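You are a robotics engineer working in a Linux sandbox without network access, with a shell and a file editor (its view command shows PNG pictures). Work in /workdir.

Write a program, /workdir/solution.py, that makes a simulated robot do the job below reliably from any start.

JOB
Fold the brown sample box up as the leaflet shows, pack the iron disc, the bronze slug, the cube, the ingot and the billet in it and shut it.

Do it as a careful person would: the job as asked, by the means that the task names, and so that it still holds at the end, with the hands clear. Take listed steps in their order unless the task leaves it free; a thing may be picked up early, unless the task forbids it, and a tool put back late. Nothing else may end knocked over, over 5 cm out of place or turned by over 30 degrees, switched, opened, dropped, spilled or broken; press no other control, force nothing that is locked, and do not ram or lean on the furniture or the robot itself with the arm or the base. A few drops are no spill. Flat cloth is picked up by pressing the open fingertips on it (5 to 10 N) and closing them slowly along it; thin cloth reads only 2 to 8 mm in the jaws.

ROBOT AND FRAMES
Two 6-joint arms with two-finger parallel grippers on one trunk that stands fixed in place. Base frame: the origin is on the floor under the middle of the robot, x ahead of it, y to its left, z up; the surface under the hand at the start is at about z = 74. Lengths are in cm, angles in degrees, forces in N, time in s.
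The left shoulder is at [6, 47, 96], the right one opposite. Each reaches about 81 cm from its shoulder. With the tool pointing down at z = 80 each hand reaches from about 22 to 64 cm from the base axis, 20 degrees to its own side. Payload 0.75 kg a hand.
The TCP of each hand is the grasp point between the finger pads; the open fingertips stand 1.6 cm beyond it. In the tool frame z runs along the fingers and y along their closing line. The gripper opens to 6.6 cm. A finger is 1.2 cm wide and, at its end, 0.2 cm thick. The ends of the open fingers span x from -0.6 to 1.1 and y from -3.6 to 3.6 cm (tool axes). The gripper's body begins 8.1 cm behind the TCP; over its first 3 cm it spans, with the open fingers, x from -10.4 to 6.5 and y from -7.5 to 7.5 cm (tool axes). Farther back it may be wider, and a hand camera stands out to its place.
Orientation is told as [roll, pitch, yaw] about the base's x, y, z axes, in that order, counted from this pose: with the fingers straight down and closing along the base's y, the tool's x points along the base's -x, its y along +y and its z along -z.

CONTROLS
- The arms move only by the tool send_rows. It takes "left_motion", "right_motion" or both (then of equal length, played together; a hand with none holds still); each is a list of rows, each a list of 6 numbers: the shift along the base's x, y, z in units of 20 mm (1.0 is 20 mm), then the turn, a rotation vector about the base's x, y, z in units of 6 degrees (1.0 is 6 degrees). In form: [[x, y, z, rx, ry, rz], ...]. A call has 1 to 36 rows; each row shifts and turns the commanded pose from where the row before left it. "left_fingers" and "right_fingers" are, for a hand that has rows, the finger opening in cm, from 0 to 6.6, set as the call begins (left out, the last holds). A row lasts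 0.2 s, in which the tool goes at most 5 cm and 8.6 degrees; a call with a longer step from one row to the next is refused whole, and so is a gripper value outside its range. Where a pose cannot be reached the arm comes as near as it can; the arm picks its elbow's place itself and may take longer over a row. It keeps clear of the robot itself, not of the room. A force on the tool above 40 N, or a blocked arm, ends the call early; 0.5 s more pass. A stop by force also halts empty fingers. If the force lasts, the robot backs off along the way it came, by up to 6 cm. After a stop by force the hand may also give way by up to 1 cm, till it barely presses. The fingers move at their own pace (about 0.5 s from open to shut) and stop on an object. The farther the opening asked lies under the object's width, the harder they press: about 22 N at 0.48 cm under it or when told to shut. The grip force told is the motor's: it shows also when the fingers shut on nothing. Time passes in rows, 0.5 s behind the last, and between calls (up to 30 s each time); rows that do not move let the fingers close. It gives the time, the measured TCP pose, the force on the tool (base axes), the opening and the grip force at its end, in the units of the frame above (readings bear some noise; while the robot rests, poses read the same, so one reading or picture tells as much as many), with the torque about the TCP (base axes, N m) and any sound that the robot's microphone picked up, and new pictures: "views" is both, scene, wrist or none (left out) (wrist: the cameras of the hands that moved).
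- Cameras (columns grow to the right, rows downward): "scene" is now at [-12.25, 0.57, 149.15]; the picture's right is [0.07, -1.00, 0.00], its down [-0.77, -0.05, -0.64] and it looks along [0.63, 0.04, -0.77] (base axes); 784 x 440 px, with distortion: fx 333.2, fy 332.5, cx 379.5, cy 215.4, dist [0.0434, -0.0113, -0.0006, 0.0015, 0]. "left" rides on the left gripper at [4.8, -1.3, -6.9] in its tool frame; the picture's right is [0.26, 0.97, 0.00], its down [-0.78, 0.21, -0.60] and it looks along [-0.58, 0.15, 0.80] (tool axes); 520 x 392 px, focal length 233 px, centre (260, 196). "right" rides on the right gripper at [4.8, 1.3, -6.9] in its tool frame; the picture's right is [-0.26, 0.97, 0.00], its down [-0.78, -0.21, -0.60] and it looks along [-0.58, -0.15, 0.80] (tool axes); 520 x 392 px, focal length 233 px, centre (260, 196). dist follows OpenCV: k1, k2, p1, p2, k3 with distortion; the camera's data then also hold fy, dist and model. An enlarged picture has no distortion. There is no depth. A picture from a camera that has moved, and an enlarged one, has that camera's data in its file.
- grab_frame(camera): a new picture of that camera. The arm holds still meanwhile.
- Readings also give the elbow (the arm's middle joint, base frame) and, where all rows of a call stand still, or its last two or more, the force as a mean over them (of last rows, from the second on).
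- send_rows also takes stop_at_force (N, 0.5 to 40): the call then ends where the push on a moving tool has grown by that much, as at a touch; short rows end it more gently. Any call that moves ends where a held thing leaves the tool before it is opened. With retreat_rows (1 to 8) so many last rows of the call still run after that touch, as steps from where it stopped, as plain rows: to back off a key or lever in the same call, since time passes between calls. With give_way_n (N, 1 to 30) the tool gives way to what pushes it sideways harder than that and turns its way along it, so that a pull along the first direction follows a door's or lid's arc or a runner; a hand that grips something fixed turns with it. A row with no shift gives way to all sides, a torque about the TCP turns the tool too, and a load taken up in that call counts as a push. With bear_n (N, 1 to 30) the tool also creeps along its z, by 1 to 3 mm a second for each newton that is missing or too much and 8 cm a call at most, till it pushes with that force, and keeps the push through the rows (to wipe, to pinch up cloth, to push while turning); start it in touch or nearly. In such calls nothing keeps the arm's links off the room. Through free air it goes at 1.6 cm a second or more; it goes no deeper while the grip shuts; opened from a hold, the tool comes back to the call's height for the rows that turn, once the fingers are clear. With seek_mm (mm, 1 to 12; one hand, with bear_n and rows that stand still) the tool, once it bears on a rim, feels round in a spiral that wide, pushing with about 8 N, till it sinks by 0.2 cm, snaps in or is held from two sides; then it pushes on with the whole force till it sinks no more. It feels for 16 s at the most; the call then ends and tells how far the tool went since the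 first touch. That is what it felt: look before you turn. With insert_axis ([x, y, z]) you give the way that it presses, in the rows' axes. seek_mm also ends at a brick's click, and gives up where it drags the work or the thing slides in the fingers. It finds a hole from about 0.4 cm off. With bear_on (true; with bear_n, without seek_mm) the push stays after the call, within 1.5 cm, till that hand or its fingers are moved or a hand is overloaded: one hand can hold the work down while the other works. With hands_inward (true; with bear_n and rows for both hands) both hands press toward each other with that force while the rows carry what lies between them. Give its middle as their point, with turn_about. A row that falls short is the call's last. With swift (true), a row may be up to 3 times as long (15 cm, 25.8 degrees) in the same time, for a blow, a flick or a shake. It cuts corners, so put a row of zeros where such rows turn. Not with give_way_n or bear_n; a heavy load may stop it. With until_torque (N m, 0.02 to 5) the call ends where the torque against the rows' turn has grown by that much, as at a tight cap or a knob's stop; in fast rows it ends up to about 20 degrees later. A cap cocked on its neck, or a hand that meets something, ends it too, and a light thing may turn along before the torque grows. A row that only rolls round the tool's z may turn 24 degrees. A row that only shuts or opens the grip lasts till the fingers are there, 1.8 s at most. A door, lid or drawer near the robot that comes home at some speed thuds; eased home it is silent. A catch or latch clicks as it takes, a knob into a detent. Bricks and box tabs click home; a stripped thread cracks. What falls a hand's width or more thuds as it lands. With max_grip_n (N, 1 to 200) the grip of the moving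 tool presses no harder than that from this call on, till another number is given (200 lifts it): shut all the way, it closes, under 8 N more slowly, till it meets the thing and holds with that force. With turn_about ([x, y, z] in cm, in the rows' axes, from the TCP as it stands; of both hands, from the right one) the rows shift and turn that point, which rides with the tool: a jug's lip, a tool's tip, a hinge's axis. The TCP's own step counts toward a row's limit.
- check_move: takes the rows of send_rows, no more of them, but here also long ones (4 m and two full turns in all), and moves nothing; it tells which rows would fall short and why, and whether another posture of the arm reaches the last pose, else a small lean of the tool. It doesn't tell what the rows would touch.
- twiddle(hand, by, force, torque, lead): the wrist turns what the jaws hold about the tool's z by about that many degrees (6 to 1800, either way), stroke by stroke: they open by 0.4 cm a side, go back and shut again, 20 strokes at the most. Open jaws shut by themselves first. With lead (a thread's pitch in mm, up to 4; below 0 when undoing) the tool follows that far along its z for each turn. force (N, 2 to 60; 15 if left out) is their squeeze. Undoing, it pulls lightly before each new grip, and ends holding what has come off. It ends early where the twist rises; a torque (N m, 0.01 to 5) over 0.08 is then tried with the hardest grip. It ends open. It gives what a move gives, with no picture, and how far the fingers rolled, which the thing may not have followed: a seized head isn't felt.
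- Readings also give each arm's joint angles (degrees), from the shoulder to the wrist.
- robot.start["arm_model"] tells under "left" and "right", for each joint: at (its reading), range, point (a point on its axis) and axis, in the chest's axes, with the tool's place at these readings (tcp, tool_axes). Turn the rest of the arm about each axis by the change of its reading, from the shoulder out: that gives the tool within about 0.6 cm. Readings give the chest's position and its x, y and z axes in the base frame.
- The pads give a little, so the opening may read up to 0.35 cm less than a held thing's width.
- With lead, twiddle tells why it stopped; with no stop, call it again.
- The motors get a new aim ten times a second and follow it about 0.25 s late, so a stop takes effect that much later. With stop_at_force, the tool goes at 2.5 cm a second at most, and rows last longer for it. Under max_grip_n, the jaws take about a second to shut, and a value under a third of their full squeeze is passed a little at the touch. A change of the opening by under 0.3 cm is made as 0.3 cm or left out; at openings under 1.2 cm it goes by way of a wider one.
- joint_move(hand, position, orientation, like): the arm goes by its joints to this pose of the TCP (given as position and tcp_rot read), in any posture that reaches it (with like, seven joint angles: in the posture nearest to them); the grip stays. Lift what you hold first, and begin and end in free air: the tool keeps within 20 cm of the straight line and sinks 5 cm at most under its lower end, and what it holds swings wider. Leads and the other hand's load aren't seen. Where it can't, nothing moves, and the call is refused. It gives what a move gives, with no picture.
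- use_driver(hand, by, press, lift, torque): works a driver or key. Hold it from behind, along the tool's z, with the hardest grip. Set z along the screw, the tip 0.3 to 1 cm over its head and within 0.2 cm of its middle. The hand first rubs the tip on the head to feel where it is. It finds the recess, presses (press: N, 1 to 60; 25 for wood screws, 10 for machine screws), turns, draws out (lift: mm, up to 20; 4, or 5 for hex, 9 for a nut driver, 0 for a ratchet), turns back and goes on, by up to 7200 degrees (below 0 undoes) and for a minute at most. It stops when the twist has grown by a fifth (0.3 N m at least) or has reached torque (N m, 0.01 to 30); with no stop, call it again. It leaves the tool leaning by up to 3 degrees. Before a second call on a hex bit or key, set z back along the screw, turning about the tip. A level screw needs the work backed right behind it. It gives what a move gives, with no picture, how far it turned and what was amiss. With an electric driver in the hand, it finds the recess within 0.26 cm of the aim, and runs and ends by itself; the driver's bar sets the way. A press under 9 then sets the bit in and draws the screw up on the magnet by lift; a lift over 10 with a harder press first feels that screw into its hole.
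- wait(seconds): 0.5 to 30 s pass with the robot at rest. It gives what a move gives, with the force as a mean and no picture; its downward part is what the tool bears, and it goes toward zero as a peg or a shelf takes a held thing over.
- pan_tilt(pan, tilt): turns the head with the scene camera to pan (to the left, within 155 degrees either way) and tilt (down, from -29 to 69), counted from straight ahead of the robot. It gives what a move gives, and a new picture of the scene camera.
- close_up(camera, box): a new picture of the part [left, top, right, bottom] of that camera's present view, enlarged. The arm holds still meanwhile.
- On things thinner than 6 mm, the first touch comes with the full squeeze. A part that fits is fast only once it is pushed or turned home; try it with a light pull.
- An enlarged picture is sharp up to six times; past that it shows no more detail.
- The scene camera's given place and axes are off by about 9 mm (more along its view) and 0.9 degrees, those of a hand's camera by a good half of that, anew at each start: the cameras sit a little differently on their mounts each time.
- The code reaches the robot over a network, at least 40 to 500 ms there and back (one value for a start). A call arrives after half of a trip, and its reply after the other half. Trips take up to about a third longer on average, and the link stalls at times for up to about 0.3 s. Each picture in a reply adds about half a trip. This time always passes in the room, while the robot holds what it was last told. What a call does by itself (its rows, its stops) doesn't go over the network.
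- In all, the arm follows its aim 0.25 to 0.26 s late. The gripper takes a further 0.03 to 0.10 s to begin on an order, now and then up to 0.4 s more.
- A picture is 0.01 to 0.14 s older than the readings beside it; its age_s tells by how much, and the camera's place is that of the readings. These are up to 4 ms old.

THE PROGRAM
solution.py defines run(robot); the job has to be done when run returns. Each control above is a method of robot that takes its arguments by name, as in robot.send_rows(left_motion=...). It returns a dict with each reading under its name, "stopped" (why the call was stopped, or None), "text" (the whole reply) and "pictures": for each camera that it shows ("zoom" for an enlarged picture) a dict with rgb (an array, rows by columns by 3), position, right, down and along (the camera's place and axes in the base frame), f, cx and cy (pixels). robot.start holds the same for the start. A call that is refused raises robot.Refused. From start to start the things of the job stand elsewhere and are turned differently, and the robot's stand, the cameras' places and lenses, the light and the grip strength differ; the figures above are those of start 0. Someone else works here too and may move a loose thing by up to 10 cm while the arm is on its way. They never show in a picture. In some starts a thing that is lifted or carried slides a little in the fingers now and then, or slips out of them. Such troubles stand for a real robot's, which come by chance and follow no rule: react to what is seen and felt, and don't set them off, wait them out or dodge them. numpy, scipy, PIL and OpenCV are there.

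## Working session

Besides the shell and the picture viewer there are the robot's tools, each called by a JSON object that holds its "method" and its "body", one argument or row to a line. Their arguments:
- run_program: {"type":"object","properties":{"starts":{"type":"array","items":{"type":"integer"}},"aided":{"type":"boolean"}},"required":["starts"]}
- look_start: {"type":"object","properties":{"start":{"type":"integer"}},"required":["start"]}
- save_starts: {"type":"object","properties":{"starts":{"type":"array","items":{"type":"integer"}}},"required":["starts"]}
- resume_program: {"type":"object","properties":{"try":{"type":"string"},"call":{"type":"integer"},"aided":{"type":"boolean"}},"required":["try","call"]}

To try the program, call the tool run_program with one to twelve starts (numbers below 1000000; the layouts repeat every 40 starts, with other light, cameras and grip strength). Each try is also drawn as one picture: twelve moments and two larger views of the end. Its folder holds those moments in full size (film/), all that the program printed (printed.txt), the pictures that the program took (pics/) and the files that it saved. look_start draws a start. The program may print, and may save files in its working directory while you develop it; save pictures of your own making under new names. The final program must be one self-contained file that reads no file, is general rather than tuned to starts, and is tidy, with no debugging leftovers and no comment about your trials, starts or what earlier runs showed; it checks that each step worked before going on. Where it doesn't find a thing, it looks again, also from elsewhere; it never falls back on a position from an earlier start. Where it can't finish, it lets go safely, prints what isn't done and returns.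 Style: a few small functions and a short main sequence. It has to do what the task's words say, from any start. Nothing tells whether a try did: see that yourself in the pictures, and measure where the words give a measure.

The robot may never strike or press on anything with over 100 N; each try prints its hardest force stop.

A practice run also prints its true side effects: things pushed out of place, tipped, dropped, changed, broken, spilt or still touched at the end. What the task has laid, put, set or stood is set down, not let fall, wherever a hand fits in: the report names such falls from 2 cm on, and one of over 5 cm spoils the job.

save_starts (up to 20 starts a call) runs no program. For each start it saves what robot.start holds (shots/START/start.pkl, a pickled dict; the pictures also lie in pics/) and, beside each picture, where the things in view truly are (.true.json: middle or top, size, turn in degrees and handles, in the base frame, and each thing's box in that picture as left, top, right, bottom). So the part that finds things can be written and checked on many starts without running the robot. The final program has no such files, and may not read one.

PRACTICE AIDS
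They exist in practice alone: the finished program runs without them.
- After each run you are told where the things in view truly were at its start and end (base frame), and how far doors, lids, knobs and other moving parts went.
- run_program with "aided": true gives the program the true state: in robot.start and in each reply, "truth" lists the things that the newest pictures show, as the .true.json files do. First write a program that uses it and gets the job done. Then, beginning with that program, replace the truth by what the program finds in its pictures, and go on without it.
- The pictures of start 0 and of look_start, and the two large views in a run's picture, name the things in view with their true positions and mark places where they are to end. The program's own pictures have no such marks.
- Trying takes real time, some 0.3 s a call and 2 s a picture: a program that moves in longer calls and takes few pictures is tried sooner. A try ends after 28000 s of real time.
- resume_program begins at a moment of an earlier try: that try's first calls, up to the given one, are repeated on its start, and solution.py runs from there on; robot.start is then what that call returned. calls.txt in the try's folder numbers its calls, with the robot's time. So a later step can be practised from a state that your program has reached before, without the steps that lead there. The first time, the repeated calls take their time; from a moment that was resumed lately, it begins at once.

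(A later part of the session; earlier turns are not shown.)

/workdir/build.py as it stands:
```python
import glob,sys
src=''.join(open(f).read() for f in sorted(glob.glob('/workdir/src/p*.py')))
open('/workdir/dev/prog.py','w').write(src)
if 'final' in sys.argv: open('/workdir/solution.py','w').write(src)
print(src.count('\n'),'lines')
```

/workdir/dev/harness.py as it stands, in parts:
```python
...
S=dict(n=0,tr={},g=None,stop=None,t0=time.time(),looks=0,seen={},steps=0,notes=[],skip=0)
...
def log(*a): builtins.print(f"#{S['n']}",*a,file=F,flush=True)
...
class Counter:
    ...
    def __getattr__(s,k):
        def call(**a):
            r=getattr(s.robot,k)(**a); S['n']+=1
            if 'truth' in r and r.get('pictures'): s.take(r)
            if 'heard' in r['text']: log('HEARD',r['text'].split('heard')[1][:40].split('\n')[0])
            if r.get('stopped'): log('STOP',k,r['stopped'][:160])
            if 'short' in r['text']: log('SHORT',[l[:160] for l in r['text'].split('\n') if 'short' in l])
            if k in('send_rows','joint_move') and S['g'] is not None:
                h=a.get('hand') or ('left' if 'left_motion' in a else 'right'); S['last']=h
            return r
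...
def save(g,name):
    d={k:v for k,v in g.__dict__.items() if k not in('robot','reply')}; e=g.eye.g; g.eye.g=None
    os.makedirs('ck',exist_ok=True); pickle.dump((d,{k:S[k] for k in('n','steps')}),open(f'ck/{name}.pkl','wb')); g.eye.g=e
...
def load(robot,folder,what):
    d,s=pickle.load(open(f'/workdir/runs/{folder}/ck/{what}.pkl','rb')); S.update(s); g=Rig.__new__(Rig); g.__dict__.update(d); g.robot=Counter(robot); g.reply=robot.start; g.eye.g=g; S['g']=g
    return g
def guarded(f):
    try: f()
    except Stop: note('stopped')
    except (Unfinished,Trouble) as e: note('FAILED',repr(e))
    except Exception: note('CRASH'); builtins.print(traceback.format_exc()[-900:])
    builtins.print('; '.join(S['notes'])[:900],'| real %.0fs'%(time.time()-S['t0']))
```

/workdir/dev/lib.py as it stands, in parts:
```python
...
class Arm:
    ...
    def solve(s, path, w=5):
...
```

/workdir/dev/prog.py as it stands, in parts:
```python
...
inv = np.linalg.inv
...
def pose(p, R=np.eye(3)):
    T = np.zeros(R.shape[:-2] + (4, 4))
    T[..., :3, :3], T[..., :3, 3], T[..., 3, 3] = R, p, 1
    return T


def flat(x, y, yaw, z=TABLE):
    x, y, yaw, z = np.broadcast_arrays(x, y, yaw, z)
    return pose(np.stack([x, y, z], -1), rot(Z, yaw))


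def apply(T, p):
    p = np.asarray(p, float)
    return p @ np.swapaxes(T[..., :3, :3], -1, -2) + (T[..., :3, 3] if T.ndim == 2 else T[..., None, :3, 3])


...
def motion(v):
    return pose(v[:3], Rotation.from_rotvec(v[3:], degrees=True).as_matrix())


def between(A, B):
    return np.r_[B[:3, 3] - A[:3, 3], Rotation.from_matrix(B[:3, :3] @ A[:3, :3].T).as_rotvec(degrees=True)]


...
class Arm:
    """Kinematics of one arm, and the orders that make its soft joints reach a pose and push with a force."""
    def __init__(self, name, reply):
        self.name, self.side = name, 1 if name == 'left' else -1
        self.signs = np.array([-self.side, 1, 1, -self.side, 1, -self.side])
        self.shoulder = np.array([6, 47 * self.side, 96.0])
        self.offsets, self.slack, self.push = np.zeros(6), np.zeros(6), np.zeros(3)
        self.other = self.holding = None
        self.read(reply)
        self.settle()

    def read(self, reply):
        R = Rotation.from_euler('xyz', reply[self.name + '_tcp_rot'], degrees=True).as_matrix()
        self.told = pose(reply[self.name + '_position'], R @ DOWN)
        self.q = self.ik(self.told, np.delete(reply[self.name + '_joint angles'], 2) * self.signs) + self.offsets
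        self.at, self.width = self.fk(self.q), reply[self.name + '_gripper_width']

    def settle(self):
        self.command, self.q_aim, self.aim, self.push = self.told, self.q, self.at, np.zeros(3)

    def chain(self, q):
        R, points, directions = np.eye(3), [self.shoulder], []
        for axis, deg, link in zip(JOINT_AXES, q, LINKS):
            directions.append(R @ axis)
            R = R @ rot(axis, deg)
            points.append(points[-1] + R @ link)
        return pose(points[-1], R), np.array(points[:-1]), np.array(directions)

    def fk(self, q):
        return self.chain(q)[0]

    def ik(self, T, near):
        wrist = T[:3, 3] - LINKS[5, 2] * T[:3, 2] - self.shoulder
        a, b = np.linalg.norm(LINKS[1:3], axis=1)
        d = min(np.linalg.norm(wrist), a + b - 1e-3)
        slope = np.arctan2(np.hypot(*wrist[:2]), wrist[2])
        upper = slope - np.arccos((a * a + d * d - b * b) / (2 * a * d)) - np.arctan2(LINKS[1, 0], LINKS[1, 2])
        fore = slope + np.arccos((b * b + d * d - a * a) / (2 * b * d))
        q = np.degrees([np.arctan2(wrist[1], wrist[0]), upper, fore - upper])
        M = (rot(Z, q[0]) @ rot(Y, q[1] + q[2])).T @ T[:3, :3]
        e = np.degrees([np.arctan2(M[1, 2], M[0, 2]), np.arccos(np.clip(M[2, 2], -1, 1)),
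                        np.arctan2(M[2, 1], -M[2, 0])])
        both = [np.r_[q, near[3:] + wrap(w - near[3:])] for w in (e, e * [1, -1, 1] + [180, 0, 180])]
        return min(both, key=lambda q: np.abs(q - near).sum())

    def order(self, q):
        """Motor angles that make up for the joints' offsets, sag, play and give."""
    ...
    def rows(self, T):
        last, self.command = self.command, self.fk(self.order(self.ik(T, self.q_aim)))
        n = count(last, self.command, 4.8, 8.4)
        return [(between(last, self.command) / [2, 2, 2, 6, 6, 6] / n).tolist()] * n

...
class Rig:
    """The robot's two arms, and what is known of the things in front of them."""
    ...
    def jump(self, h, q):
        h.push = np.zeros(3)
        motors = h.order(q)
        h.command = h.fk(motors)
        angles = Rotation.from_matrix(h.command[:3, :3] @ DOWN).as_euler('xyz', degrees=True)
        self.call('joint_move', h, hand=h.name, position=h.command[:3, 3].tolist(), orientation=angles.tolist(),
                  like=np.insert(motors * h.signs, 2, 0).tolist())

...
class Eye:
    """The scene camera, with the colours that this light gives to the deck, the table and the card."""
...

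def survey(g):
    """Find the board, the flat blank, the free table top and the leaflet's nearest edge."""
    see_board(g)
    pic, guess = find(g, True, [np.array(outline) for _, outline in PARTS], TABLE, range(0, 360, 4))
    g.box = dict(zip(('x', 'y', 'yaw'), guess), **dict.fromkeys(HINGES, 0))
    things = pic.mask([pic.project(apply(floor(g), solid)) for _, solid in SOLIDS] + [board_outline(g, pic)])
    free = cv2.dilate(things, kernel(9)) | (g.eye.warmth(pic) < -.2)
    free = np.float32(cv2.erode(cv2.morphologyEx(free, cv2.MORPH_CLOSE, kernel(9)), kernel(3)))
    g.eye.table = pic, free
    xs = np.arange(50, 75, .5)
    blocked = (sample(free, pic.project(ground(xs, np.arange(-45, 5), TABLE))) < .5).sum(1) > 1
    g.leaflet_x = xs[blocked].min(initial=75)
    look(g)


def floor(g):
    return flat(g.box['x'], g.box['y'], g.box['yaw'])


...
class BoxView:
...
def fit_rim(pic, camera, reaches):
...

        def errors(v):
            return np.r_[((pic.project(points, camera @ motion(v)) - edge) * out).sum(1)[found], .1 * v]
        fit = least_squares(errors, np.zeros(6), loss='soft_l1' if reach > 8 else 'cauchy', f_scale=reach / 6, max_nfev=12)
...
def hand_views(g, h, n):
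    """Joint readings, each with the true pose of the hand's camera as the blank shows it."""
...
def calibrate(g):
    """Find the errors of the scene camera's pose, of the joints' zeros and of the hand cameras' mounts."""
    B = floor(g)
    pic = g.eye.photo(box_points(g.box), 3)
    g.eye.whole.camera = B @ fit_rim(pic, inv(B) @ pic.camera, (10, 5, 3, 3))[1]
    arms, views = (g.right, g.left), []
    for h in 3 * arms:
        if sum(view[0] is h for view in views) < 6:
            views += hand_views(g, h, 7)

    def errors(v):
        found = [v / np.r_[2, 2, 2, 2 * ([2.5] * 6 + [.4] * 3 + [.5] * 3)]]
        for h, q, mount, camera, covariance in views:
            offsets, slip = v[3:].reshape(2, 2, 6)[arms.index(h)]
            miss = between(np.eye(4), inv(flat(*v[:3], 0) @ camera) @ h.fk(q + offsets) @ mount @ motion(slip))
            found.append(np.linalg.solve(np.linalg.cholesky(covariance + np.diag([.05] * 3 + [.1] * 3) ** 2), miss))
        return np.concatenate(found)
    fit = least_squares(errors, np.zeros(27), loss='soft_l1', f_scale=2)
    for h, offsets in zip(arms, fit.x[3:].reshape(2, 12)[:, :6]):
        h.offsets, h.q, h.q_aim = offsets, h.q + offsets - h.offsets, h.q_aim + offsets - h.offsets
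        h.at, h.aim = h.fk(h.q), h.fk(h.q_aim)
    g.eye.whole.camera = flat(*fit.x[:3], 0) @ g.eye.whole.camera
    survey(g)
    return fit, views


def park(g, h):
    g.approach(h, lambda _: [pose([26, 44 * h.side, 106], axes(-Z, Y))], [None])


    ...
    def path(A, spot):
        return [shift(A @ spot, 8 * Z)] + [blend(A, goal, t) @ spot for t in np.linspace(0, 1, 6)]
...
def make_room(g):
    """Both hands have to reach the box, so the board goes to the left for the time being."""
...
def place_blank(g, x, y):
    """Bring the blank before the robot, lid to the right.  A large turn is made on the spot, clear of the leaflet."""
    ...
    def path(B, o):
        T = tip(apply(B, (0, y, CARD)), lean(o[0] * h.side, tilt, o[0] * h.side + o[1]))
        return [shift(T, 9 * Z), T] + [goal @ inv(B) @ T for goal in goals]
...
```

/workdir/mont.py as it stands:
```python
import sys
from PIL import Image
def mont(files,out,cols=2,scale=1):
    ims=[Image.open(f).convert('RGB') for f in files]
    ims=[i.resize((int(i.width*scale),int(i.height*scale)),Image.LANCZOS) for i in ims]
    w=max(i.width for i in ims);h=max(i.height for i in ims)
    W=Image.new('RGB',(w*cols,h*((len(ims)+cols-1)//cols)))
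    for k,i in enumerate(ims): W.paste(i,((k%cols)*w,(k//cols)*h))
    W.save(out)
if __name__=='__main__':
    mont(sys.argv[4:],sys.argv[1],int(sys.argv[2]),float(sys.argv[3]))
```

{"method": "run_program", "body": {
  "starts": [0,6],
  "aided": true
}}

```text
start 0: the program ran to its end; ended at 58 s after 47 calls; force stops 0; side effects: none; picture: runs/089_start0/film.png
truly, at the start (base frame, cm): brown sample box middle [40.3, -19.9, 74.1], turned -179.0 degrees; iron disc middle [47.8, 10.4, 75.9], turned -101.0 degrees; brown sample box inside top [40.3, -20.1, 74.3], turned -179.0 degrees; bronze slug middle [43.4, 18.3, 75.9], turned -94.0 degrees; cube middle [39.4, 10.2, 76.0], turned -87.0 degrees; ingot middle [35.0, 18.1, 75.9], turned -80.0 degrees; billet middle [31.0, 10.0, 75.9], turned -73.0 degrees; round robin board middle [39.2, 14.2, 74.5], turned -89.0 degrees; brown sample box inner wall middle [40.1, -4.4, 74.1], turned to 0.0 degrees (shut 90.0, open 0.0); brown sample box right side middle [28.9, -20.1, 74.1], turned to 0.0 degrees (shut 90.0, open 0.0); brown sample box right front ear middle [28.7, -9.4, 74.1], turned to -0.0 degrees (shut 90.0, open 0.0); brown sample box wall top middle [40.1, -6.9, 74.1], turned to -0.0 degrees (shut 90.0, open 0.0); brown sample box front wall middle [40.1, -9.5, 74.1], turned to -0.0 degrees (shut 90.0, open 0.0); brown sample box right back ear middle [29.0, -30.5, 74.1], turned to 0.0 degrees (shut 90.0, open 0.0); brown sample box back wall middle [40.4, -30.4, 74.1], turned to -0.0 degrees (shut 90.0, open 0.0); brown sample box left side middle [51.7, -19.8, 74.1], turned to 0.0 degrees (shut 90.0, open 0.0)
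truly, at the end (base frame, cm): brown sample box middle [40.3, -19.9, 74.1], turned -179.0 degrees; iron disc middle [47.8, 10.4, 75.9], turned -101.0 degrees; brown sample box inside top [40.3, -20.1, 74.3], turned -179.0 degrees; bronze slug middle [43.4, 18.3, 75.9], turned -94.0 degrees; cube middle [39.4, 10.2, 76.0], turned -87.0 degrees; ingot middle [35.0, 18.1, 75.9], turned -80.0 degrees; billet middle [31.0, 10.0, 75.9], turned -73.0 degrees; brown sample box right lid wing middle [30.1, -40.7, 74.1], turned to 0.0 degrees (shut 90.0, open 0.0); brown sample box right back ear middle [29.0, -30.5, 74.1], turned to 0.0 degrees (shut 90.0, open 0.0); brown sample box lid middle [40.6, -40.3, 74.1], turned to 0.0 degrees (shut 90.0, open 0.0); brown sample box lid flap middle [40.7, -49.7, 74.1], turned to 0.0 degrees (shut 90.0, open 0.0); brown sample box back wall middle [40.4, -30.4, 74.1], turned to -0.0 degrees (shut 90.0, open 0.0); brown sample box right side middle [28.9, -20.1, 74.1], turned to 0.0 degrees (shut 90.0, open 0.0); brown sample box left lid wing middle [51.0, -40.4, 74.1], turned to 0.0 degrees (shut 90.0, open 0.0); brown sample box left back ear middle [51.8, -30.2, 74.1], turned to 0.0 degrees (shut 90.0, open 0.0)
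truly, parts that move: brown sample box inner wall turns from 90 (shut) to 0 (open) degrees: 0 at the start, 0 to 0 on the way, 0 at the end; brown sample box right side turns from 90 (shut) to 0 (open) degrees: 0 at the start, 0 to 0 on the way, 0 at the end; brown sample box right front ear turns from 90 (shut) to 0 (open) degrees: -0 at the start, -0 to -0 on the way, -0 at the end; brown sample box wall top turns from 90 (shut) to 0 (open) degrees: -0 at the start, -0 to -0 on the way, -0 at the end; brown sample box front wall turns from 90 (shut) to 0 (open) degrees: -0 at the start, -0 to -0 on the way, -0 at the end; brown sample box right back ear turns from 90 (shut) to 0 (open) degrees: 0 at the start, 0 to 0 on the way, 0 at the end; brown sample box back wall turns from 90 (shut) to 0 (open) degrees: -0 at the start, -0 to -0 on the way, -0 at the end; brown sample box left side turns from 90 (shut) to 0 (open) degrees: 0 at the start, 0 to 0 on the way, 0 at the end
Traceback (most recent call last):
  File "/workdir/dev/harness.py", line 87, in guarded
    try: f()
         ~^^
  File "solution.py", line 12, in main
    if i==0: g.home=g.board; make_room(g); place_blank(g,38,-7)
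                             ~~~~~~~~~^^^
  File "/workdir/dev/prog.py", line 890, in make_room
    ensure(g, 'slide the board aside', lambda: edge() > 16.3 and 38 < g.board[0, 3] < 48, act)
    ~~~~~~^^^^^^^^^^^^^^^^^^^^^^^^^^^^^^^^^^^^^^^^^^^^^^^^^^^^^^^^^^^^^^^^^^^^^^^^^^^^^^^^^^^^
  File "/workdir/dev/harness.py", line 75, in ensure
    log('STEP',what,'t=%.0f'%g.reply['time_s']); save(g,what); n=[0]
                             ~~~~~~~^^^^^^^^^^
KeyError: 'time_s'

#47 CRASH | real 57s

start 6: the program ran to its end; ended at 51 s after 47 calls; force stops 0; side effects: none; picture: runs/089_start6/film.png
truly, at the start (base frame, cm): brown sample box middle [45.3, -25.9, 74.1], turned 130.0 degrees; iron disc middle [56.1, 12.7, 75.9], turned -25.0 degrees; brown sample box inside top [45.1, -26.0, 74.3], turned 130.0 degrees; bronze slug middle [47.3, 10.4, 75.9], turned -18.0 degrees; cube middle [54.1, 4.5, 76.0], turned -11.0 degrees; ingot middle [45.4, 2.2, 75.9], turned -4.0 degrees; billet middle [52.2, -3.7, 75.9], turned 3.0 degrees; brown sample box right back ear middle [30.0, -23.7, 74.1], turned to 0.0 degrees (shut 90.0, open 0.0); brown sample box right side middle [38.0, -17.1, 74.1], turned to 0.0 degrees (shut 90.0, open 0.0); brown sample box back wall middle [37.2, -32.5, 74.1], turned to -0.0 degrees (shut 90.0, open 0.0); brown sample box right lid wing middle [22.7, -31.0, 74.1], turned to 0.0 degrees (shut 90.0, open 0.0); round robin board middle [50.2, 5.3, 74.5], turned -13.0 degrees; brown sample box lid middle [29.6, -38.8, 74.1], turned to 0.0 degrees (shut 90.0, open 0.0); brown sample box right front ear middle [46.2, -10.3, 74.1], turned to -0.0 degrees (shut 90.0, open 0.0); brown sample box front wall middle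 [53.3, -19.2, 74.1], turned to -0.0 degrees (shut 90.0, open 0.0); brown sample box left back ear middle [44.5, -41.3, 74.1], turned to 0.0 degrees (shut 90.0, open 0.0)
truly, at the end (base frame, cm): brown sample box middle [45.3, -25.9, 74.1], turned 130.0 degrees; iron disc middle [56.1, 12.7, 75.9], turned -25.0 degrees; brown sample box inside top [45.1, -26.0, 74.3], turned 130.0 degrees; bronze slug middle [47.3, 10.4, 75.9], turned -18.0 degrees; cube middle [54.1, 4.5, 76.0], turned -11.0 degrees; ingot middle [45.4, 2.2, 75.9], turned -4.0 degrees; billet middle [52.2, -3.7, 75.9], turned 3.0 degrees; brown sample box lid flap middle [22.3, -44.8, 74.1], turned to 0.0 degrees (shut 90.0, open 0.0); brown sample box lid middle [29.6, -38.8, 74.1], turned to 0.0 degrees (shut 90.0, open 0.0); brown sample box left lid wing middle [36.0, -47.0, 74.1], turned to 0.0 degrees (shut 90.0, open 0.0); brown sample box right lid wing middle [22.7, -31.0, 74.1], turned to 0.0 degrees (shut 90.0, open 0.0); brown sample box back wall middle [37.2, -32.5, 74.1], turned to -0.0 degrees (shut 90.0, open 0.0); brown sample box left back ear middle [44.5, -41.3, 74.1], turned to 0.0 degrees (shut 90.0, open 0.0); brown sample box right back ear middle [30.0, -23.7, 74.1], turned to 0.0 degrees (shut 90.0, open 0.0); brown sample box left side middle [52.5, -34.7, 74.1], turned to 0.0 degrees (shut 90.0, open 0.0); brown sample box right side middle [38.0, -17.1, 74.1], turned to 0.0 degrees (shut 90.0, open 0.0)
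truly, parts that move: brown sample box right back ear turns from 90 (shut) to 0 (open) degrees: 0 at the start, 0 to 0 on the way, 0 at the end; brown sample box right side turns from 90 (shut) to 0 (open) degrees: 0 at the start, 0 to 0 on the way, 0 at the end; brown sample box back wall turns from 90 (shut) to 0 (open) degrees: -0 at the start, -0 to -0 on the way, -0 at the end; brown sample box right lid wing turns from 90 (shut) to 0 (open) degrees: 0 at the start, 0 to 0 on the way, 0 at the end; brown sample box lid turns from 90 (shut) to 0 (open) degrees: 0 at the start, 0 to 0 on the way, 0 at the end; brown sample box right front ear turns from 90 (shut) to 0 (open) degrees: -0 at the start, -0 to -0 on the way, -0 at the end; brown sample box front wall turns from 90 (shut) to 0 (open) degrees: -0 at the start, -0 to -0 on the way, -0 at the end; brown sample box left back ear turns from 90 (shut) to 0 (open) degrees: 0 at the start, 0 to 0 on the way, 0 at the end
Traceback (most recent call last):
  File "/workdir/dev/harness.py", line 87, in guarded
    try: f()
         ~^^
  File "solution.py", line 12, in main
    if i==0: g.home=g.board; make_room(g); place_blank(g,38,-7)
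                             ~~~~~~~~~^^^
  File "/workdir/dev/prog.py", line 890, in make_room
    ensure(g, 'slide the board aside', lambda: edge() > 16.3 and 38 < g.board[0, 3] < 48, act)
    ~~~~~~^^^^^^^^^^^^^^^^^^^^^^^^^^^^^^^^^^^^^^^^^^^^^^^^^^^^^^^^^^^^^^^^^^^^^^^^^^^^^^^^^^^^
  File "/workdir/dev/harness.py", line 75, in ensure
    log('STEP',what,'t=%.0f'%g.reply['time_s']); save(g,what); n=[0]
                             ~~~~~~~^^^^^^^^^^
KeyError: 'time_s'

#47 CRASH | real 54s
```

```bash
cd /workdir; python3 - <<'E'
s=open('dev/harness.py').read()
s=s.replace("""'t=%.0f'%g.reply['time_s']""","""'t=%.0f'%S.get('t',0)""")
s=s.replace("""r=getattr(s.robot,k)(**a); S['n']+=1
""","""r=getattr(s.robot,k)(**a); S['n']+=1; S['t']=r.get('time_s',S.get('t',0))
""")
open('dev/harness.py','w').write(s)
E
grep -v "^#[0-9]*     " runs/089_start0/log.txt; grep -v "^#[0-9]*     " runs/089_start6/log.txt
```

```text
#6 board [38.93 14.66] 91 ?
#8 look 39.8 -19.2 180.6 d[-0.46  0.68 -0.43] mis 0.3 0.4s
#26 look 39.8 -19.2 180.6 d[-0.51  0.7  -0.44] mis 0.3 0.4s
#43 look 39.8 -19.2 180.5 d[-0.51  0.69 -0.45] mis 0.3 0.4s
#45 board [39.16 14.23] 91 ?
#47 look 40.2 -19.7 180.7 d[-0.15  0.18 -0.26] mis 0.3 0.4s
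#47 CAL 14 [ 0.3  -0.64  0.18] 
 [-1.43 -0.27  0.06  3.91  0.46 -2.61 -0.29 -0.01  0.2   0.05  0.3   0.15] 
 [-0.22  0.13 -0.15  1.12  0.71 -1.49  0.32 -0.21 -0.08  0.33  0.27  0.05] 
 rms [0.42 0.53 0.48 0.68 0.25 0.34 0.42 0.37 0.16 0.45 0.69 0.35 0.71 0.31] leaflet 63.0
#47 PRINT CRASH
#6 board [49.74  5.37] 167 ?
#8 look 44.8 -25.6 130.0 d[-0.46  0.29 -0.05] mis 0.0 0.3s
#26 look 44.8 -25.6 129.9 d[-0.52  0.29 -0.11] mis 0.0 0.3s
#43 look 44.8 -25.6 130.0 d[-0.5   0.32 -0.02] mis 0.0 0.4s
#45 board [50.4   5.72] 168 ?
#47 look 45.8 -25.3 130.3 d[0.53 0.6  0.31] mis 0.0 0.3s
#47 CAL 14 [0.87 0.01 0.35] 
 [ 0.75  0.2  -0.05 -0.63 -2.3   5.34 -0.05  0.57 -1.25 -0.4   0.15  0.31] 
 [ 0.26  0.06 -0.26  1.12  1.34 -3.22  0.42 -0.25  0.25  0.13  0.11 -0.11] 
 rms [1.3  1.38 1.08 1.2  0.62 1.46 1.76 0.25 0.62 0.26 0.51 0.24 0.33 0.34] leaflet 67.0
#47 PRINT CRASH
```

```bash
cd /workdir; ls runs/089_start6 runs/089_start6/pics; cat > dev/t8.py <<'E'
import sys,pickle; sys.path.insert(0,'/workdir/dev')
from prog import *
np.set_printoptions(precision=2,suppress=True,linewidth=200)
V=pickle.load(open(sys.argv[1],'rb'))
st=pickle.load(open('/workdir/shots/0/start.pkl','rb'))
arms={n:Arm(n,st) for n in('right','left')}
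names=list(arms)
def errors(v,raw=False):
    found = [v / np.r_[2, 2, 2, 2 * ([2.5] * 6 + [.4] * 3 + [.5] * 3)]]
    for n,q,mount,camera,cov in V:
        h=arms[n]; offsets, slip = v[3:].reshape(2, 2, 6)[names.index(n)]
        miss = between(np.eye(4), inv(flat(*v[:3], 0) @ camera) @ h.fk(q + offsets) @ mount @ motion(slip))
        found.append(miss if raw else np.linalg.solve(np.linalg.cholesky(cov + np.diag([.05] * 3 + [.1] * 3) ** 2), miss))
    return np.concatenate(found)
fit=least_squares(errors,np.zeros(27),loss='soft_l1',f_scale=2)
print(fit.x[:3],fit.x[3:15],fit.x[15:])
print('sd',np.sqrt(np.diag(inv(fit.jac.T@fit.jac))))
for (n,q,m,c,cov),e in zip(V,errors(fit.x,True)[27:].reshape(-1,6)): print(n[0],q.round(),e,np.sqrt(np.diag(cov)))
E
python3 dev/t8.py runs/089_start6/views0.pkl;python3 dev/t8.py runs/089_start0/views0.pkl
```

```text
runs/089_start6:
calls.txt
film
film.png
log.txt
looks
pics
printed.txt
solution.py
views0.pkl

runs/089_start6/pics:
000_left.json
000_left.png
000_right.json
000_right.png
000_scene.json
000_scene.png
003_scene.json
003_scene.png
004_zoom.json
004_zoom.png
005_zoom.json
005_zoom.png
006_zoom.json
006_zoom.png
007_zoom.json
007_zoom.png
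008_zoom.json
008_zoom.png
009_zoom.json
009_zoom.png
013_right.json
013_right.png
015_right.json
015_right.png
017_right.json
017_right.png
020_right.json
020_right.png
022_right.json
022_right.png
024_right.json
024_right.png
027_right.json
027_right.png
029_zoom.json
029_zoom.png
033_left.json
033_left.png
035_left.json
035_left.png
037_left.json
037_left.png
040_left.json
040_left.png
042_left.json
042_left.png
044_left.json
044_left.png
047_left.json
047_left.png
049_zoom.json
049_zoom.png
050_zoom.json
050_zoom.png
052_zoom.json
052_zoom.png
053_zoom.json
053_zoom.png
054_zoom.json
054_zoom.png
[0.87 0.01 0.35] [ 0.75  0.2  -0.05 -0.63 -2.3   5.34 -0.05  0.57 -1.25 -0.4   0.15  0.31] [ 0.26  0.06 -0.26  1.12  1.34 -3.22  0.42 -0.25  0.25  0.13  0.11 -0.11]
sd [0.06 0.07 0.09 0.09 0.15 0.18 0.06 0.09 0.53 0.06 0.06 0.05 0.1  0.32 0.42 0.07 0.15 0.19 0.06 0.08 0.5  0.05 0.04 0.07 0.06 0.3  0.4 ]
r [  20.   36.   83.   24.   94. -144.] [-0.1  -0.2   0.03 -0.34  0.66  0.21] [0.18 0.18 0.14 0.47 0.34 0.12]
r [  65.   41.   57.  -39.   95. -129.] [ 0.08 -0.25 -0.22 -0.59 -0.21  0.  ] [0.11 0.08 0.06 0.12 0.15 0.07]
r [ 40.   6. 130. -48.  48. -76.] [-0.07 -0.02  0.02 -0.23  0.19  0.04] [0.04 0.08 0.02 0.16 0.06 0.04]
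r [  3.  18. 117.  38.  75.  13.] [-0.06  0.25  0.07  0.44 -0.11 -0.04] [0.04 0.11 0.01 0.22 0.07 0.05]
r [ 41.  18.  84.   2. 100.  84.] [ 0.02  0.19  0.05  0.29  0.05 -0.14] [0.1  0.16 0.04 0.22 0.13 0.1 ]
r [ 44.  12. 114.  24.  35. 127.] [ 0.26  0.1  -0.2   0.3  -0.86 -0.3 ] [0.14 0.13 0.05 0.22 0.32 0.09]
r [ 67.  43.  53. -21.  95. 147.] [ 0.23  0.25 -0.21  0.39 -0.3  -0.13] [0.08 0.1  0.05 0.11 0.1  0.08]
l [ -48.   31.   87.  -43.   28. -118.] [-0.   -0.07 -0.05 -0.2   0.02 -0.13] [0.12 0.18 0.11 0.43 0.2  0.1 ]
l [-49.  53.  47. -38.  69. -61.] [-0.02 -0.13 -0.11 -0.11  0.2  -0.01] [0.06 0.12 0.11 0.18 0.17 0.09]
l [-60.  28.  91.  37.  24. -17.] [-0.06 -0.04  0.03 -0.07  0.06  0.1 ] [0.12 0.21 0.15 0.23 0.18 0.13]
l [-46.  -5. 115. -22.  39.  34.] [-0.09  0.07  0.01  0.01  0.16 -0.02] [0.22 0.13 0.13 0.12 0.21 0.08]
l [-19.  38.  64. -28. 102.  66.] [-0.03  0.02 -0.04 -0.02 -0.02  0.02] [0.2  0.12 0.19 0.11 0.17 0.11]
l [-66.  54.  50.  33.  50.  86.] [-0.   -0.02 -0.03  0.   -0.07  0.03] [0.04 0.05 0.03 0.09 0.09 0.05]
l [-37.  20. 105. -59.  41. 150.] [ 0.01  0.05 -0.01  0.11 -0.03 -0.05] [0.07 0.12 0.07 0.11 0.09 0.08]
[ 0.3  -0.64  0.18] [-1.43 -0.27  0.06  3.91  0.46 -2.61 -0.29 -0.01  0.2   0.05  0.3   0.15] [-0.22  0.13 -0.15  1.12  0.71 -1.49  0.32 -0.21 -0.08  0.33  0.27  0.05]
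sd [0.06 0.06 0.08 0.09 0.14 0.16 0.06 0.09 0.52 0.06 0.05 0.05 0.07 0.31 0.41 0.07 0.13 0.15 0.07 0.07 0.51 0.06 0.03 0.07 0.06 0.3  0.4 ]
r [  48.   24.   88.   -5.   50. -155.] [-0.02  0.03 -0.01  0.05 -0.14 -0.03] [0.08 0.29 0.04 0.56 0.17 0.1 ]
r [  61.   44.   43.  -25.  103. -138.] [ 0.04 -0.02 -0.07 -0.21 -0.07 -0.04] [0.08 0.12 0.07 0.19 0.11 0.08]
r [ 35. -10. 138. -24.  28. -54.] [-0.01 -0.05  0.04 -0.01  0.09  0.05] [0.1  0.06 0.02 0.09 0.15 0.1 ]
r [13. 17. 87. 18. 99. 11.] [ 0.01  0.14  0.01  0.27 -0.19  0.05] [0.1  0.15 0.03 0.23 0.14 0.06]
r [ 46.  51.  47.  -0.  82. 117.] [ 0.03 -0.    0.    0.05  0.03 -0.01] [0.06 0.03 0.02 0.04 0.1  0.07]
r [ 16.  16. 115.  52.  32. 123.] [-0.01  0.07  0.    0.14  0.13 -0.04] [0.1  0.11 0.04 0.18 0.18 0.07]
r [ 51.   5.  98.   1.  65. 142.] [ 0.05 -0.01 -0.05 -0.07 -0.02 -0.02] [0.13 0.07 0.05 0.08 0.18 0.09]
l [ -40.   33.   78.  -41.   52. -146.] [-0.01  0.07  0.01  0.07 -0.01  0.08] [0.12 0.15 0.05 0.26 0.22 0.08]
l [-44.  18.  85.  -6.  88.  49.] [-0.03 -0.01 -0.   -0.01  0.01  0.03] [0.11 0.06 0.1  0.09 0.13 0.09]
l [-43.  48.  46. -36.  85.  55.] [ 0.08  0.   -0.01 -0.   -0.06 -0.12] [0.07 0.04 0.02 0.06 0.09 0.1 ]
l [-67.  16. 117.  66.  31.  65.] [ 0.06 -0.04  0.01 -0.1   0.11 -0.02] [0.04 0.06 0.06 0.09 0.07 0.06]
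l [-30.  -0. 119.  13.  42.  76.] [-0.02 -0.04  0.   -0.03 -0.09 -0.01] [0.1  0.06 0.09 0.06 0.11 0.1 ]
l [-16.  -5. 145. -55.  27. 130.] [-0.06  0.06  0.17  0.05 -0.04 -0.04] [0.12 0.07 0.13 0.08 0.11 0.14]
l [-58.  48.  53.   4.  35. 154.] [-0.04 -0.02 -0.01  0.03  0.05 -0.  ] [0.05 0.08 0.02 0.12 0.08 0.06]
```

```bash
cd /workdir; cat runs/089_start6/pics/013_right.json | head -50 | tr -d '\n '; echo; cat runs/089_start0/pics/000_right.json | tr -d '\n '; echo; python3 mont.py /tmp/m.png 4 0.7 runs/089_start6/pics/0{13,15,17,20,22,24,27}_right.png
```

```text
{"position":[46.85,-30.41,89.51],"right":[-0.5245,-0.8295,0.1916],"down":[-0.1145,0.2917,0.9496],"along":[-0.8436,0.4762,-0.248],"f":233.3,"cx":260.0,"cy":196.0,"age_s":0.046}
{"position":[26.82,-14.87,113.78],"right":[0.2559,0.9667,-0.0094],"down":[0.7807,-0.2009,0.5917],"along":[0.5702,-0.1587,-0.8061],"f":233.3,"cx":260.0,"cy":196.0,"age_s":0.025}
```

View /tmp/m.png

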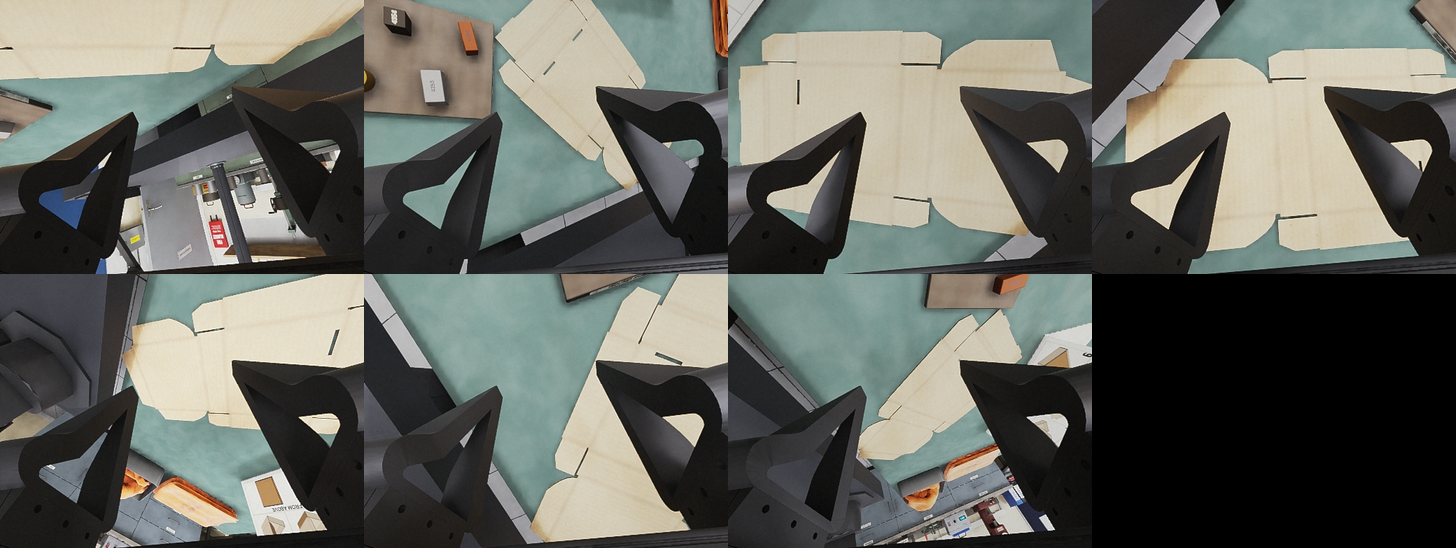

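```bash
cd /workdir; cat > dev/t9.py <<'E'
import sys,pickle; sys.path.insert(0,'/workdir/dev')
from prog import *
np.set_printoptions(precision=2,suppress=True,linewidth=200)
st=pickle.load(open('/workdir/shots/0/start.pkl','rb'))
def test(file,side,known=None):
    V=[v for v in pickle.load(open(file,'rb')) if v[0]==side]; h=Arm(side,st)
    def errors(v,kind):
        found = [v[:15] / np.r_[2, 2, 2, [2.5] * 6 + [.4] * 3 + [.5] * 3], v[15:]/30]
        for n,q,mount,camera,cov in V:
            e=v[15:]; qq=q+v[3:9]; A=np.eye(4); Bm=np.eye(4)
            if kind[0]=='scale': qq[kind[1]]+=e[0]*q[kind[1]]/100
            if kind[0]=='sin': qq[kind[1]]+=e[0]*np.sin(np.radians(q[kind[1]]))+e[1]*np.cos(np.radians(q[kind[1]]))
            if kind[0]=='grav':
                T,p,d=h.chain(q); com=apply(T,(-2,0,-11)); qq[kind[1]]+=e[0]*np.cross(d,com-p)[kind[1],2]/10
            if kind[0]=='base': A=motion(np.r_[0,0,e[0],e[1],e[2],0])
            if kind[0]=='tool': Bm=motion(np.r_[0,0,0,e[0],e[1],0]); Bm=pose((0,0,-20))@Bm@pose((0,0,20))
            if kind[0]=='toolp': Bm=pose(e[:3])
            miss = between(np.eye(4), inv(flat(*v[:3], 0) @ camera) @A@ h.fk(qq) @Bm@ mount @ motion(v[9:15]))
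            found.append(np.linalg.solve(np.linalg.cholesky(cov + np.diag([.05] * 3 + [.1] * 3) ** 2), miss))
        return np.concatenate(found)
    for kind in [('none',)]+[(k,j) for k in('scale','sin','grav') for j in range(6)]+[('base',),('tool',),('toolp',)]:
        f=least_squares(errors,np.zeros(18),args=(kind,))
        if kind[0]=='none': c0=2*f.cost
        if kind[0]=='none' or 2*f.cost<c0*.7: print(kind,'%.0f'%(2*f.cost),f.x[:3],f.x[3:9],f.x[9:15],f.x[15:])
for f in sys.argv[1:]:
    for s in('right','left'): print(f,s); test(f,s)
E
python3 dev/t9.py runs/089_start6/views0.pkl runs/089_start0/views0.pkl
```

```text
runs/089_start6/views0.pkl right
('none',) 108 [0.92 0.04 0.29] [ 0.73  0.25 -0.1  -0.63 -2.29  5.32] [-0.05  0.57 -1.25 -0.39  0.13  0.36] [0. 0. 0.]
('base',) 26 [-0.15  0.39 -0.24] [ 0.25  0.59  0.16 -0.33 -2.48  5.32] [-0.03  0.53 -1.16 -0.41 -0.02  0.26] [-0.22 -0.21 -0.88]
runs/089_start6/views0.pkl left
('none',) 12 [ 0.42  0.03 -0.17] [-0.28  0.05 -0.26  1.11  1.33 -3.21] [ 0.42 -0.25  0.27  0.14  0.12 -0.14] [0. 0. 0.]
('base',) 7 [ 0.55  0.17 -0.24] [-0.29 -0.16 -0.22  1.16  1.42 -3.14] [ 0.43 -0.16  0.19  0.16  0.12 -0.14] [-0.23 -0.02  0.12]
runs/089_start0/views0.pkl right
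('none',) 17 [-0.03 -0.65  0.55] [-1.01 -0.26  0.05  3.91  0.46 -2.56] [-0.28 -0.    0.19  0.06  0.31  0.15] [0. 0. 0.]
runs/089_start0/views0.pkl left
('none',) 13 [ 0.17 -0.64  0.03] [-0.38  0.14 -0.16  1.12  0.71 -1.5 ] [ 0.32 -0.21 -0.08  0.33  0.26  0.05] [0. 0. 0.]
('base',) 6 [-0.2  -0.75  0.26] [-0.27  0.14 -0.02  0.99  0.68 -1.59] [ 0.33 -0.21 -0.14  0.31  0.23  0.03] [-0.16  0.04 -0.28]
```

```bash
cd /workdir; python3 - <<'E'
import pickle,numpy as np
np.set_printoptions(precision=3,suppress=True,linewidth=200)
for s in (0,6):
    st=pickle.load(open(f'shots/{s}/start.pkl','rb'))
    print([ (k,st[k]) for k in st if 'chest' in k])
    print(st['arm_model']['right'])
E
python3 - <<'E'
s=open('/workdir/dev/t9.py').read()
s=s.replace("""            miss = between(np.eye(4), inv(flat(*v[:3], 0) @ camera) @A@""","""            if kind[0]=='twist':
                T,p,d=h.chain(qq); j=kind[1]; ax=np.cross(d[j],d[j+1]) if j!=1 else (rot(Z,qq[0])@rot(Y,qq[1]))[:,kind[2]]
                R=rot(ax,e[0]); A=pose(p[j+1]-R@p[j+1],R)
            miss = between(np.eye(4), inv(flat(*v[:3], 0) @ camera) @A@""").replace("+[('base',)","+[('twist',j,0) for j in range(5)]+[('twist',1,2)]+[('base',)")
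open('/workdir/dev/t9.py','w').write(s)
E
python3 dev/t9.py runs/089_start6/views0.pkl runs/089_start0/views0.pkl
```

```text
[('chest position', [0.0, 0.0, 96.01]), ('chest axes', [[1.0, -0.0002, 0.0], [0.0002, 1.0, 0.0], [0.0, 0.0, 1.0]])]
{'at': [50.4, 8.59, 0.0, 77.55, 0.01, 94.48, 50.26], 'range': [[-175.0, 175.0], [-104.0, 70.0], [0.0, 0.0], [2.0, 178.0], [-175.0, 175.0], [-105.0, 126.0], [-175.0, 175.0]], 'point': [[6.0, -47.0, -4.81], [6.0, -47.0, 0.0], [6.0, -47.0, 0.0], [12.61, -39.01, 28.77], [25.33, -23.64, 30.12], [31.69, -15.95, 30.8], [31.62, -16.03, 20.32]], 'axis': [[0.0, 0.0, 1.0], [-0.7705, 0.6375, 0.0], [0.0, 0.0, 0.0], [-0.7705, 0.6375, 0.0], [0.636, 0.7687, 0.0675], [-0.7705, 0.6374, 0.0002], [-0.007, -0.0081, -0.9999]], 'slides': [False, False, False, False, False, False, False], 'tcp': [31.56, -16.11, 10.83], 'tool_axes': [[-1.0, -0.0016, 0.0062], [-0.0017, 1.0, -0.008], [-0.0062, -0.0081, -0.9999]]}
[('chest position', [0.0, 0.01, 96.01]), ('chest axes', [[1.0, 0.0, 0.0], [0.0, 1.0, 0.0], [0.0, 0.0, 1.0]])]
{'at': [39.09, 1.37, 0.0, 95.54, 0.05, 83.61, 39.0], 'range': [[-175.0, 175.0], [-104.0, 70.0], [0.0, 0.0], [2.0, 178.0], [-175.0, 175.0], [-105.0, 126.0], [-175.0, 175.0]], 'point': [[6.0, -47.0, -4.81], [6.0, -47.0, 0.0], [6.0, -47.0, 0.0], [11.18, -42.79, 29.85], [26.59, -30.28, 27.44], [34.29, -24.02, 26.24], [34.21, -24.07, 15.76]], 'axis': [[0.0, 0.0, 1.0], [-0.6305, 0.7762, 0.0], [0.0, 0.0, 0.0], [-0.6305, 0.7762, 0.0], [0.7705, 0.6259, -0.1204], [-0.6304, 0.7762, 0.0008], [-0.0076, -0.0051, -1.0]], 'slides': [False, False, False, False, False, False, False], 'tcp': [34.15, -24.12, 6.26], 'tool_axes': [[-1.0, -0.0007, 0.0068], [-0.0007, 1.0, -0.0051], [-0.0068, -0.0051, -1.0]]}
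runs/089_start6/views0.pkl right
('none',) 108 [0.92 0.04 0.29] [ 0.73  0.25 -0.1  -0.63 -2.29  5.32] [-0.05  0.57 -1.25 -0.39  0.13  0.36] [0. 0. 0.]
('base',) 26 [-0.15  0.39 -0.24] [ 0.25  0.59  0.16 -0.33 -2.48  5.32] [-0.03  0.53 -1.16 -0.41 -0.02  0.26] [-0.22 -0.21 -0.88]
runs/089_start6/views0.pkl left
('none',) 12 [ 0.42  0.03 -0.17] [-0.28  0.05 -0.26  1.11  1.33 -3.21] [ 0.42 -0.25  0.27  0.14  0.12 -0.14] [0. 0. 0.]
('base',) 7 [ 0.55  0.17 -0.24] [-0.29 -0.16 -0.22  1.16  1.42 -3.14] [ 0.43 -0.16  0.19  0.16  0.12 -0.14] [-0.23 -0.02  0.12]
runs/089_start0/views0.pkl right
('none',) 17 [-0.03 -0.65  0.55] [-1.01 -0.26  0.05  3.91  0.46 -2.56] [-0.28 -0.    0.19  0.06  0.31  0.15] [0. 0. 0.]
runs/089_start0/views0.pkl left
('none',) 13 [ 0.17 -0.64  0.03] [-0.38  0.14 -0.16  1.12  0.71 -1.5 ] [ 0.32 -0.21 -0.08  0.33  0.26  0.05] [0. 0. 0.]
('base',) 6 [-0.2  -0.75  0.26] [-0.27  0.14 -0.02  0.99  0.68 -1.59] [ 0.33 -0.21 -0.14  0.31  0.23  0.03] [-0.16  0.04 -0.28]
```

```bash
cd /workdir; python3 - <<'E'
s=open('src/p2_arms.py').read()
s=s.replace("""        self.offsets, self.slack, self.push = np.zeros(6), np.zeros(6), np.zeros(3)
""","""        self.base, self.offsets, self.slack = np.eye(4), np.zeros(6), np.zeros(6)
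""")
s=s.replace("""        self.q = self.ik(self.told, np.delete(reply[self.name + '_joint angles'], 2) * self.signs) + self.offsets
""","""        near = np.delete(reply[self.name + '_joint angles'], 2) * self.signs
        self.q = self.ik(self.base @ self.told, near) + self.offsets
""")
s=s.replace("""        R, points, directions = np.eye(3), [self.shoulder], []
""","""        R, points, directions = self.base[:3, :3], [apply(self.base, self.shoulder)], []
""")
s=s.replace("""    def ik(self, T, near):
""","""    def ik(self, T, near):
        T = inv(self.base) @ T
""")
s=s.replace("self.command, self.fk(self.order(self.ik(T, self.q_aim)))","self.command, inv(self.base) @ self.fk(self.order(self.ik(T, self.q_aim)))")
s=s.replace("h.command = h.fk(motors)","h.command = inv(h.base) @ h.fk(motors)")
s=s.replace("""    def settle(self):
""","""    def correct(self, base, offsets):
        self.q, self.q_aim = (q + offsets - self.offsets for q in (self.q, self.q_aim))
        self.base, self.offsets = base, offsets
        self.at, self.aim = self.fk(self.q), self.fk(self.q_aim)

    def settle(self):
""")
open('src/p2_arms.py','w').write(s)
s=open('src/p4_calibrate.py').read()
a=s.index("    def errors(v):\n        found = [v /"); b=s.index("    survey(g)\n    return")
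s=s[:a]+'''    def unpack(v, h):
        base, offsets, slip = v[3:].reshape(2, 3, 6)[arms.index(h)]
        return pose(h.shoulder) @ motion(base) @ pose(-h.shoulder), offsets, motion(slip)

    def errors(v):
        found = [v / np.r_[2, 2, 2, 2 * ([.3, .3, .3, .6, .6, .6] + [.5, .5, .5, 3, 3, 3] + [.4, .4, .7, .5, .5, .5])]]
        for h, q, mount, camera, covariance in views:
            base, offsets, slip = unpack(v, h)
            model = base @ inv(h.base) @ h.fk(q + offsets) @ mount @ slip
            miss = between(np.eye(4), inv(flat(*v[:3], 0) @ camera) @ model)
            found.append(np.linalg.solve(np.linalg.cholesky(covariance + np.diag([.05] * 3 + [.1] * 3) ** 2), miss))
        return np.concatenate(found)
    fit = least_squares(errors, np.zeros(39), loss='soft_l1', f_scale=2)
    for h in arms:
        h.correct(*unpack(fit.x, h)[:2])
    g.eye.whole.camera = flat(*fit.x[:3], 0) @ g.eye.whole.camera
'''+s[b:]
s=s.replace("hand_views(g, h, 7)","hand_views(g, h, 12)")
open('src/p4_calibrate.py','w').write(s)
E
python3 build.py
cat > solution.py <<'E'
import sys; sys.path.insert(0,'/workdir/dev')
from harness import *
import prog
def run(robot):
    def main():
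        g=Rig(Counter(robot))
        for h in (g.left,g.right): park(g,h)
        g.eye=Eye(g); survey(g)
        for i in range(2):
            B=floor(g); fit,views=calibrate(g); log('CAL',len(views),fit.x[:3],'\n',fit.x[3:21],'\n',fit.x[21:],'\n rms',fit.fun[39:].reshape(-1,6).std(1),'leaflet',g.leaflet_x)
            pickle.dump(([(v[0].name,)+v[1:] for v in views],B,S['tr']['box']),open(f'views{i}.pkl','wb'))
            if i==0: g.home=g.board; make_room(g); place_blank(g,38,-7)
        save(g,'placed')
    guarded(main)
E
```

```text
1332 lines
```

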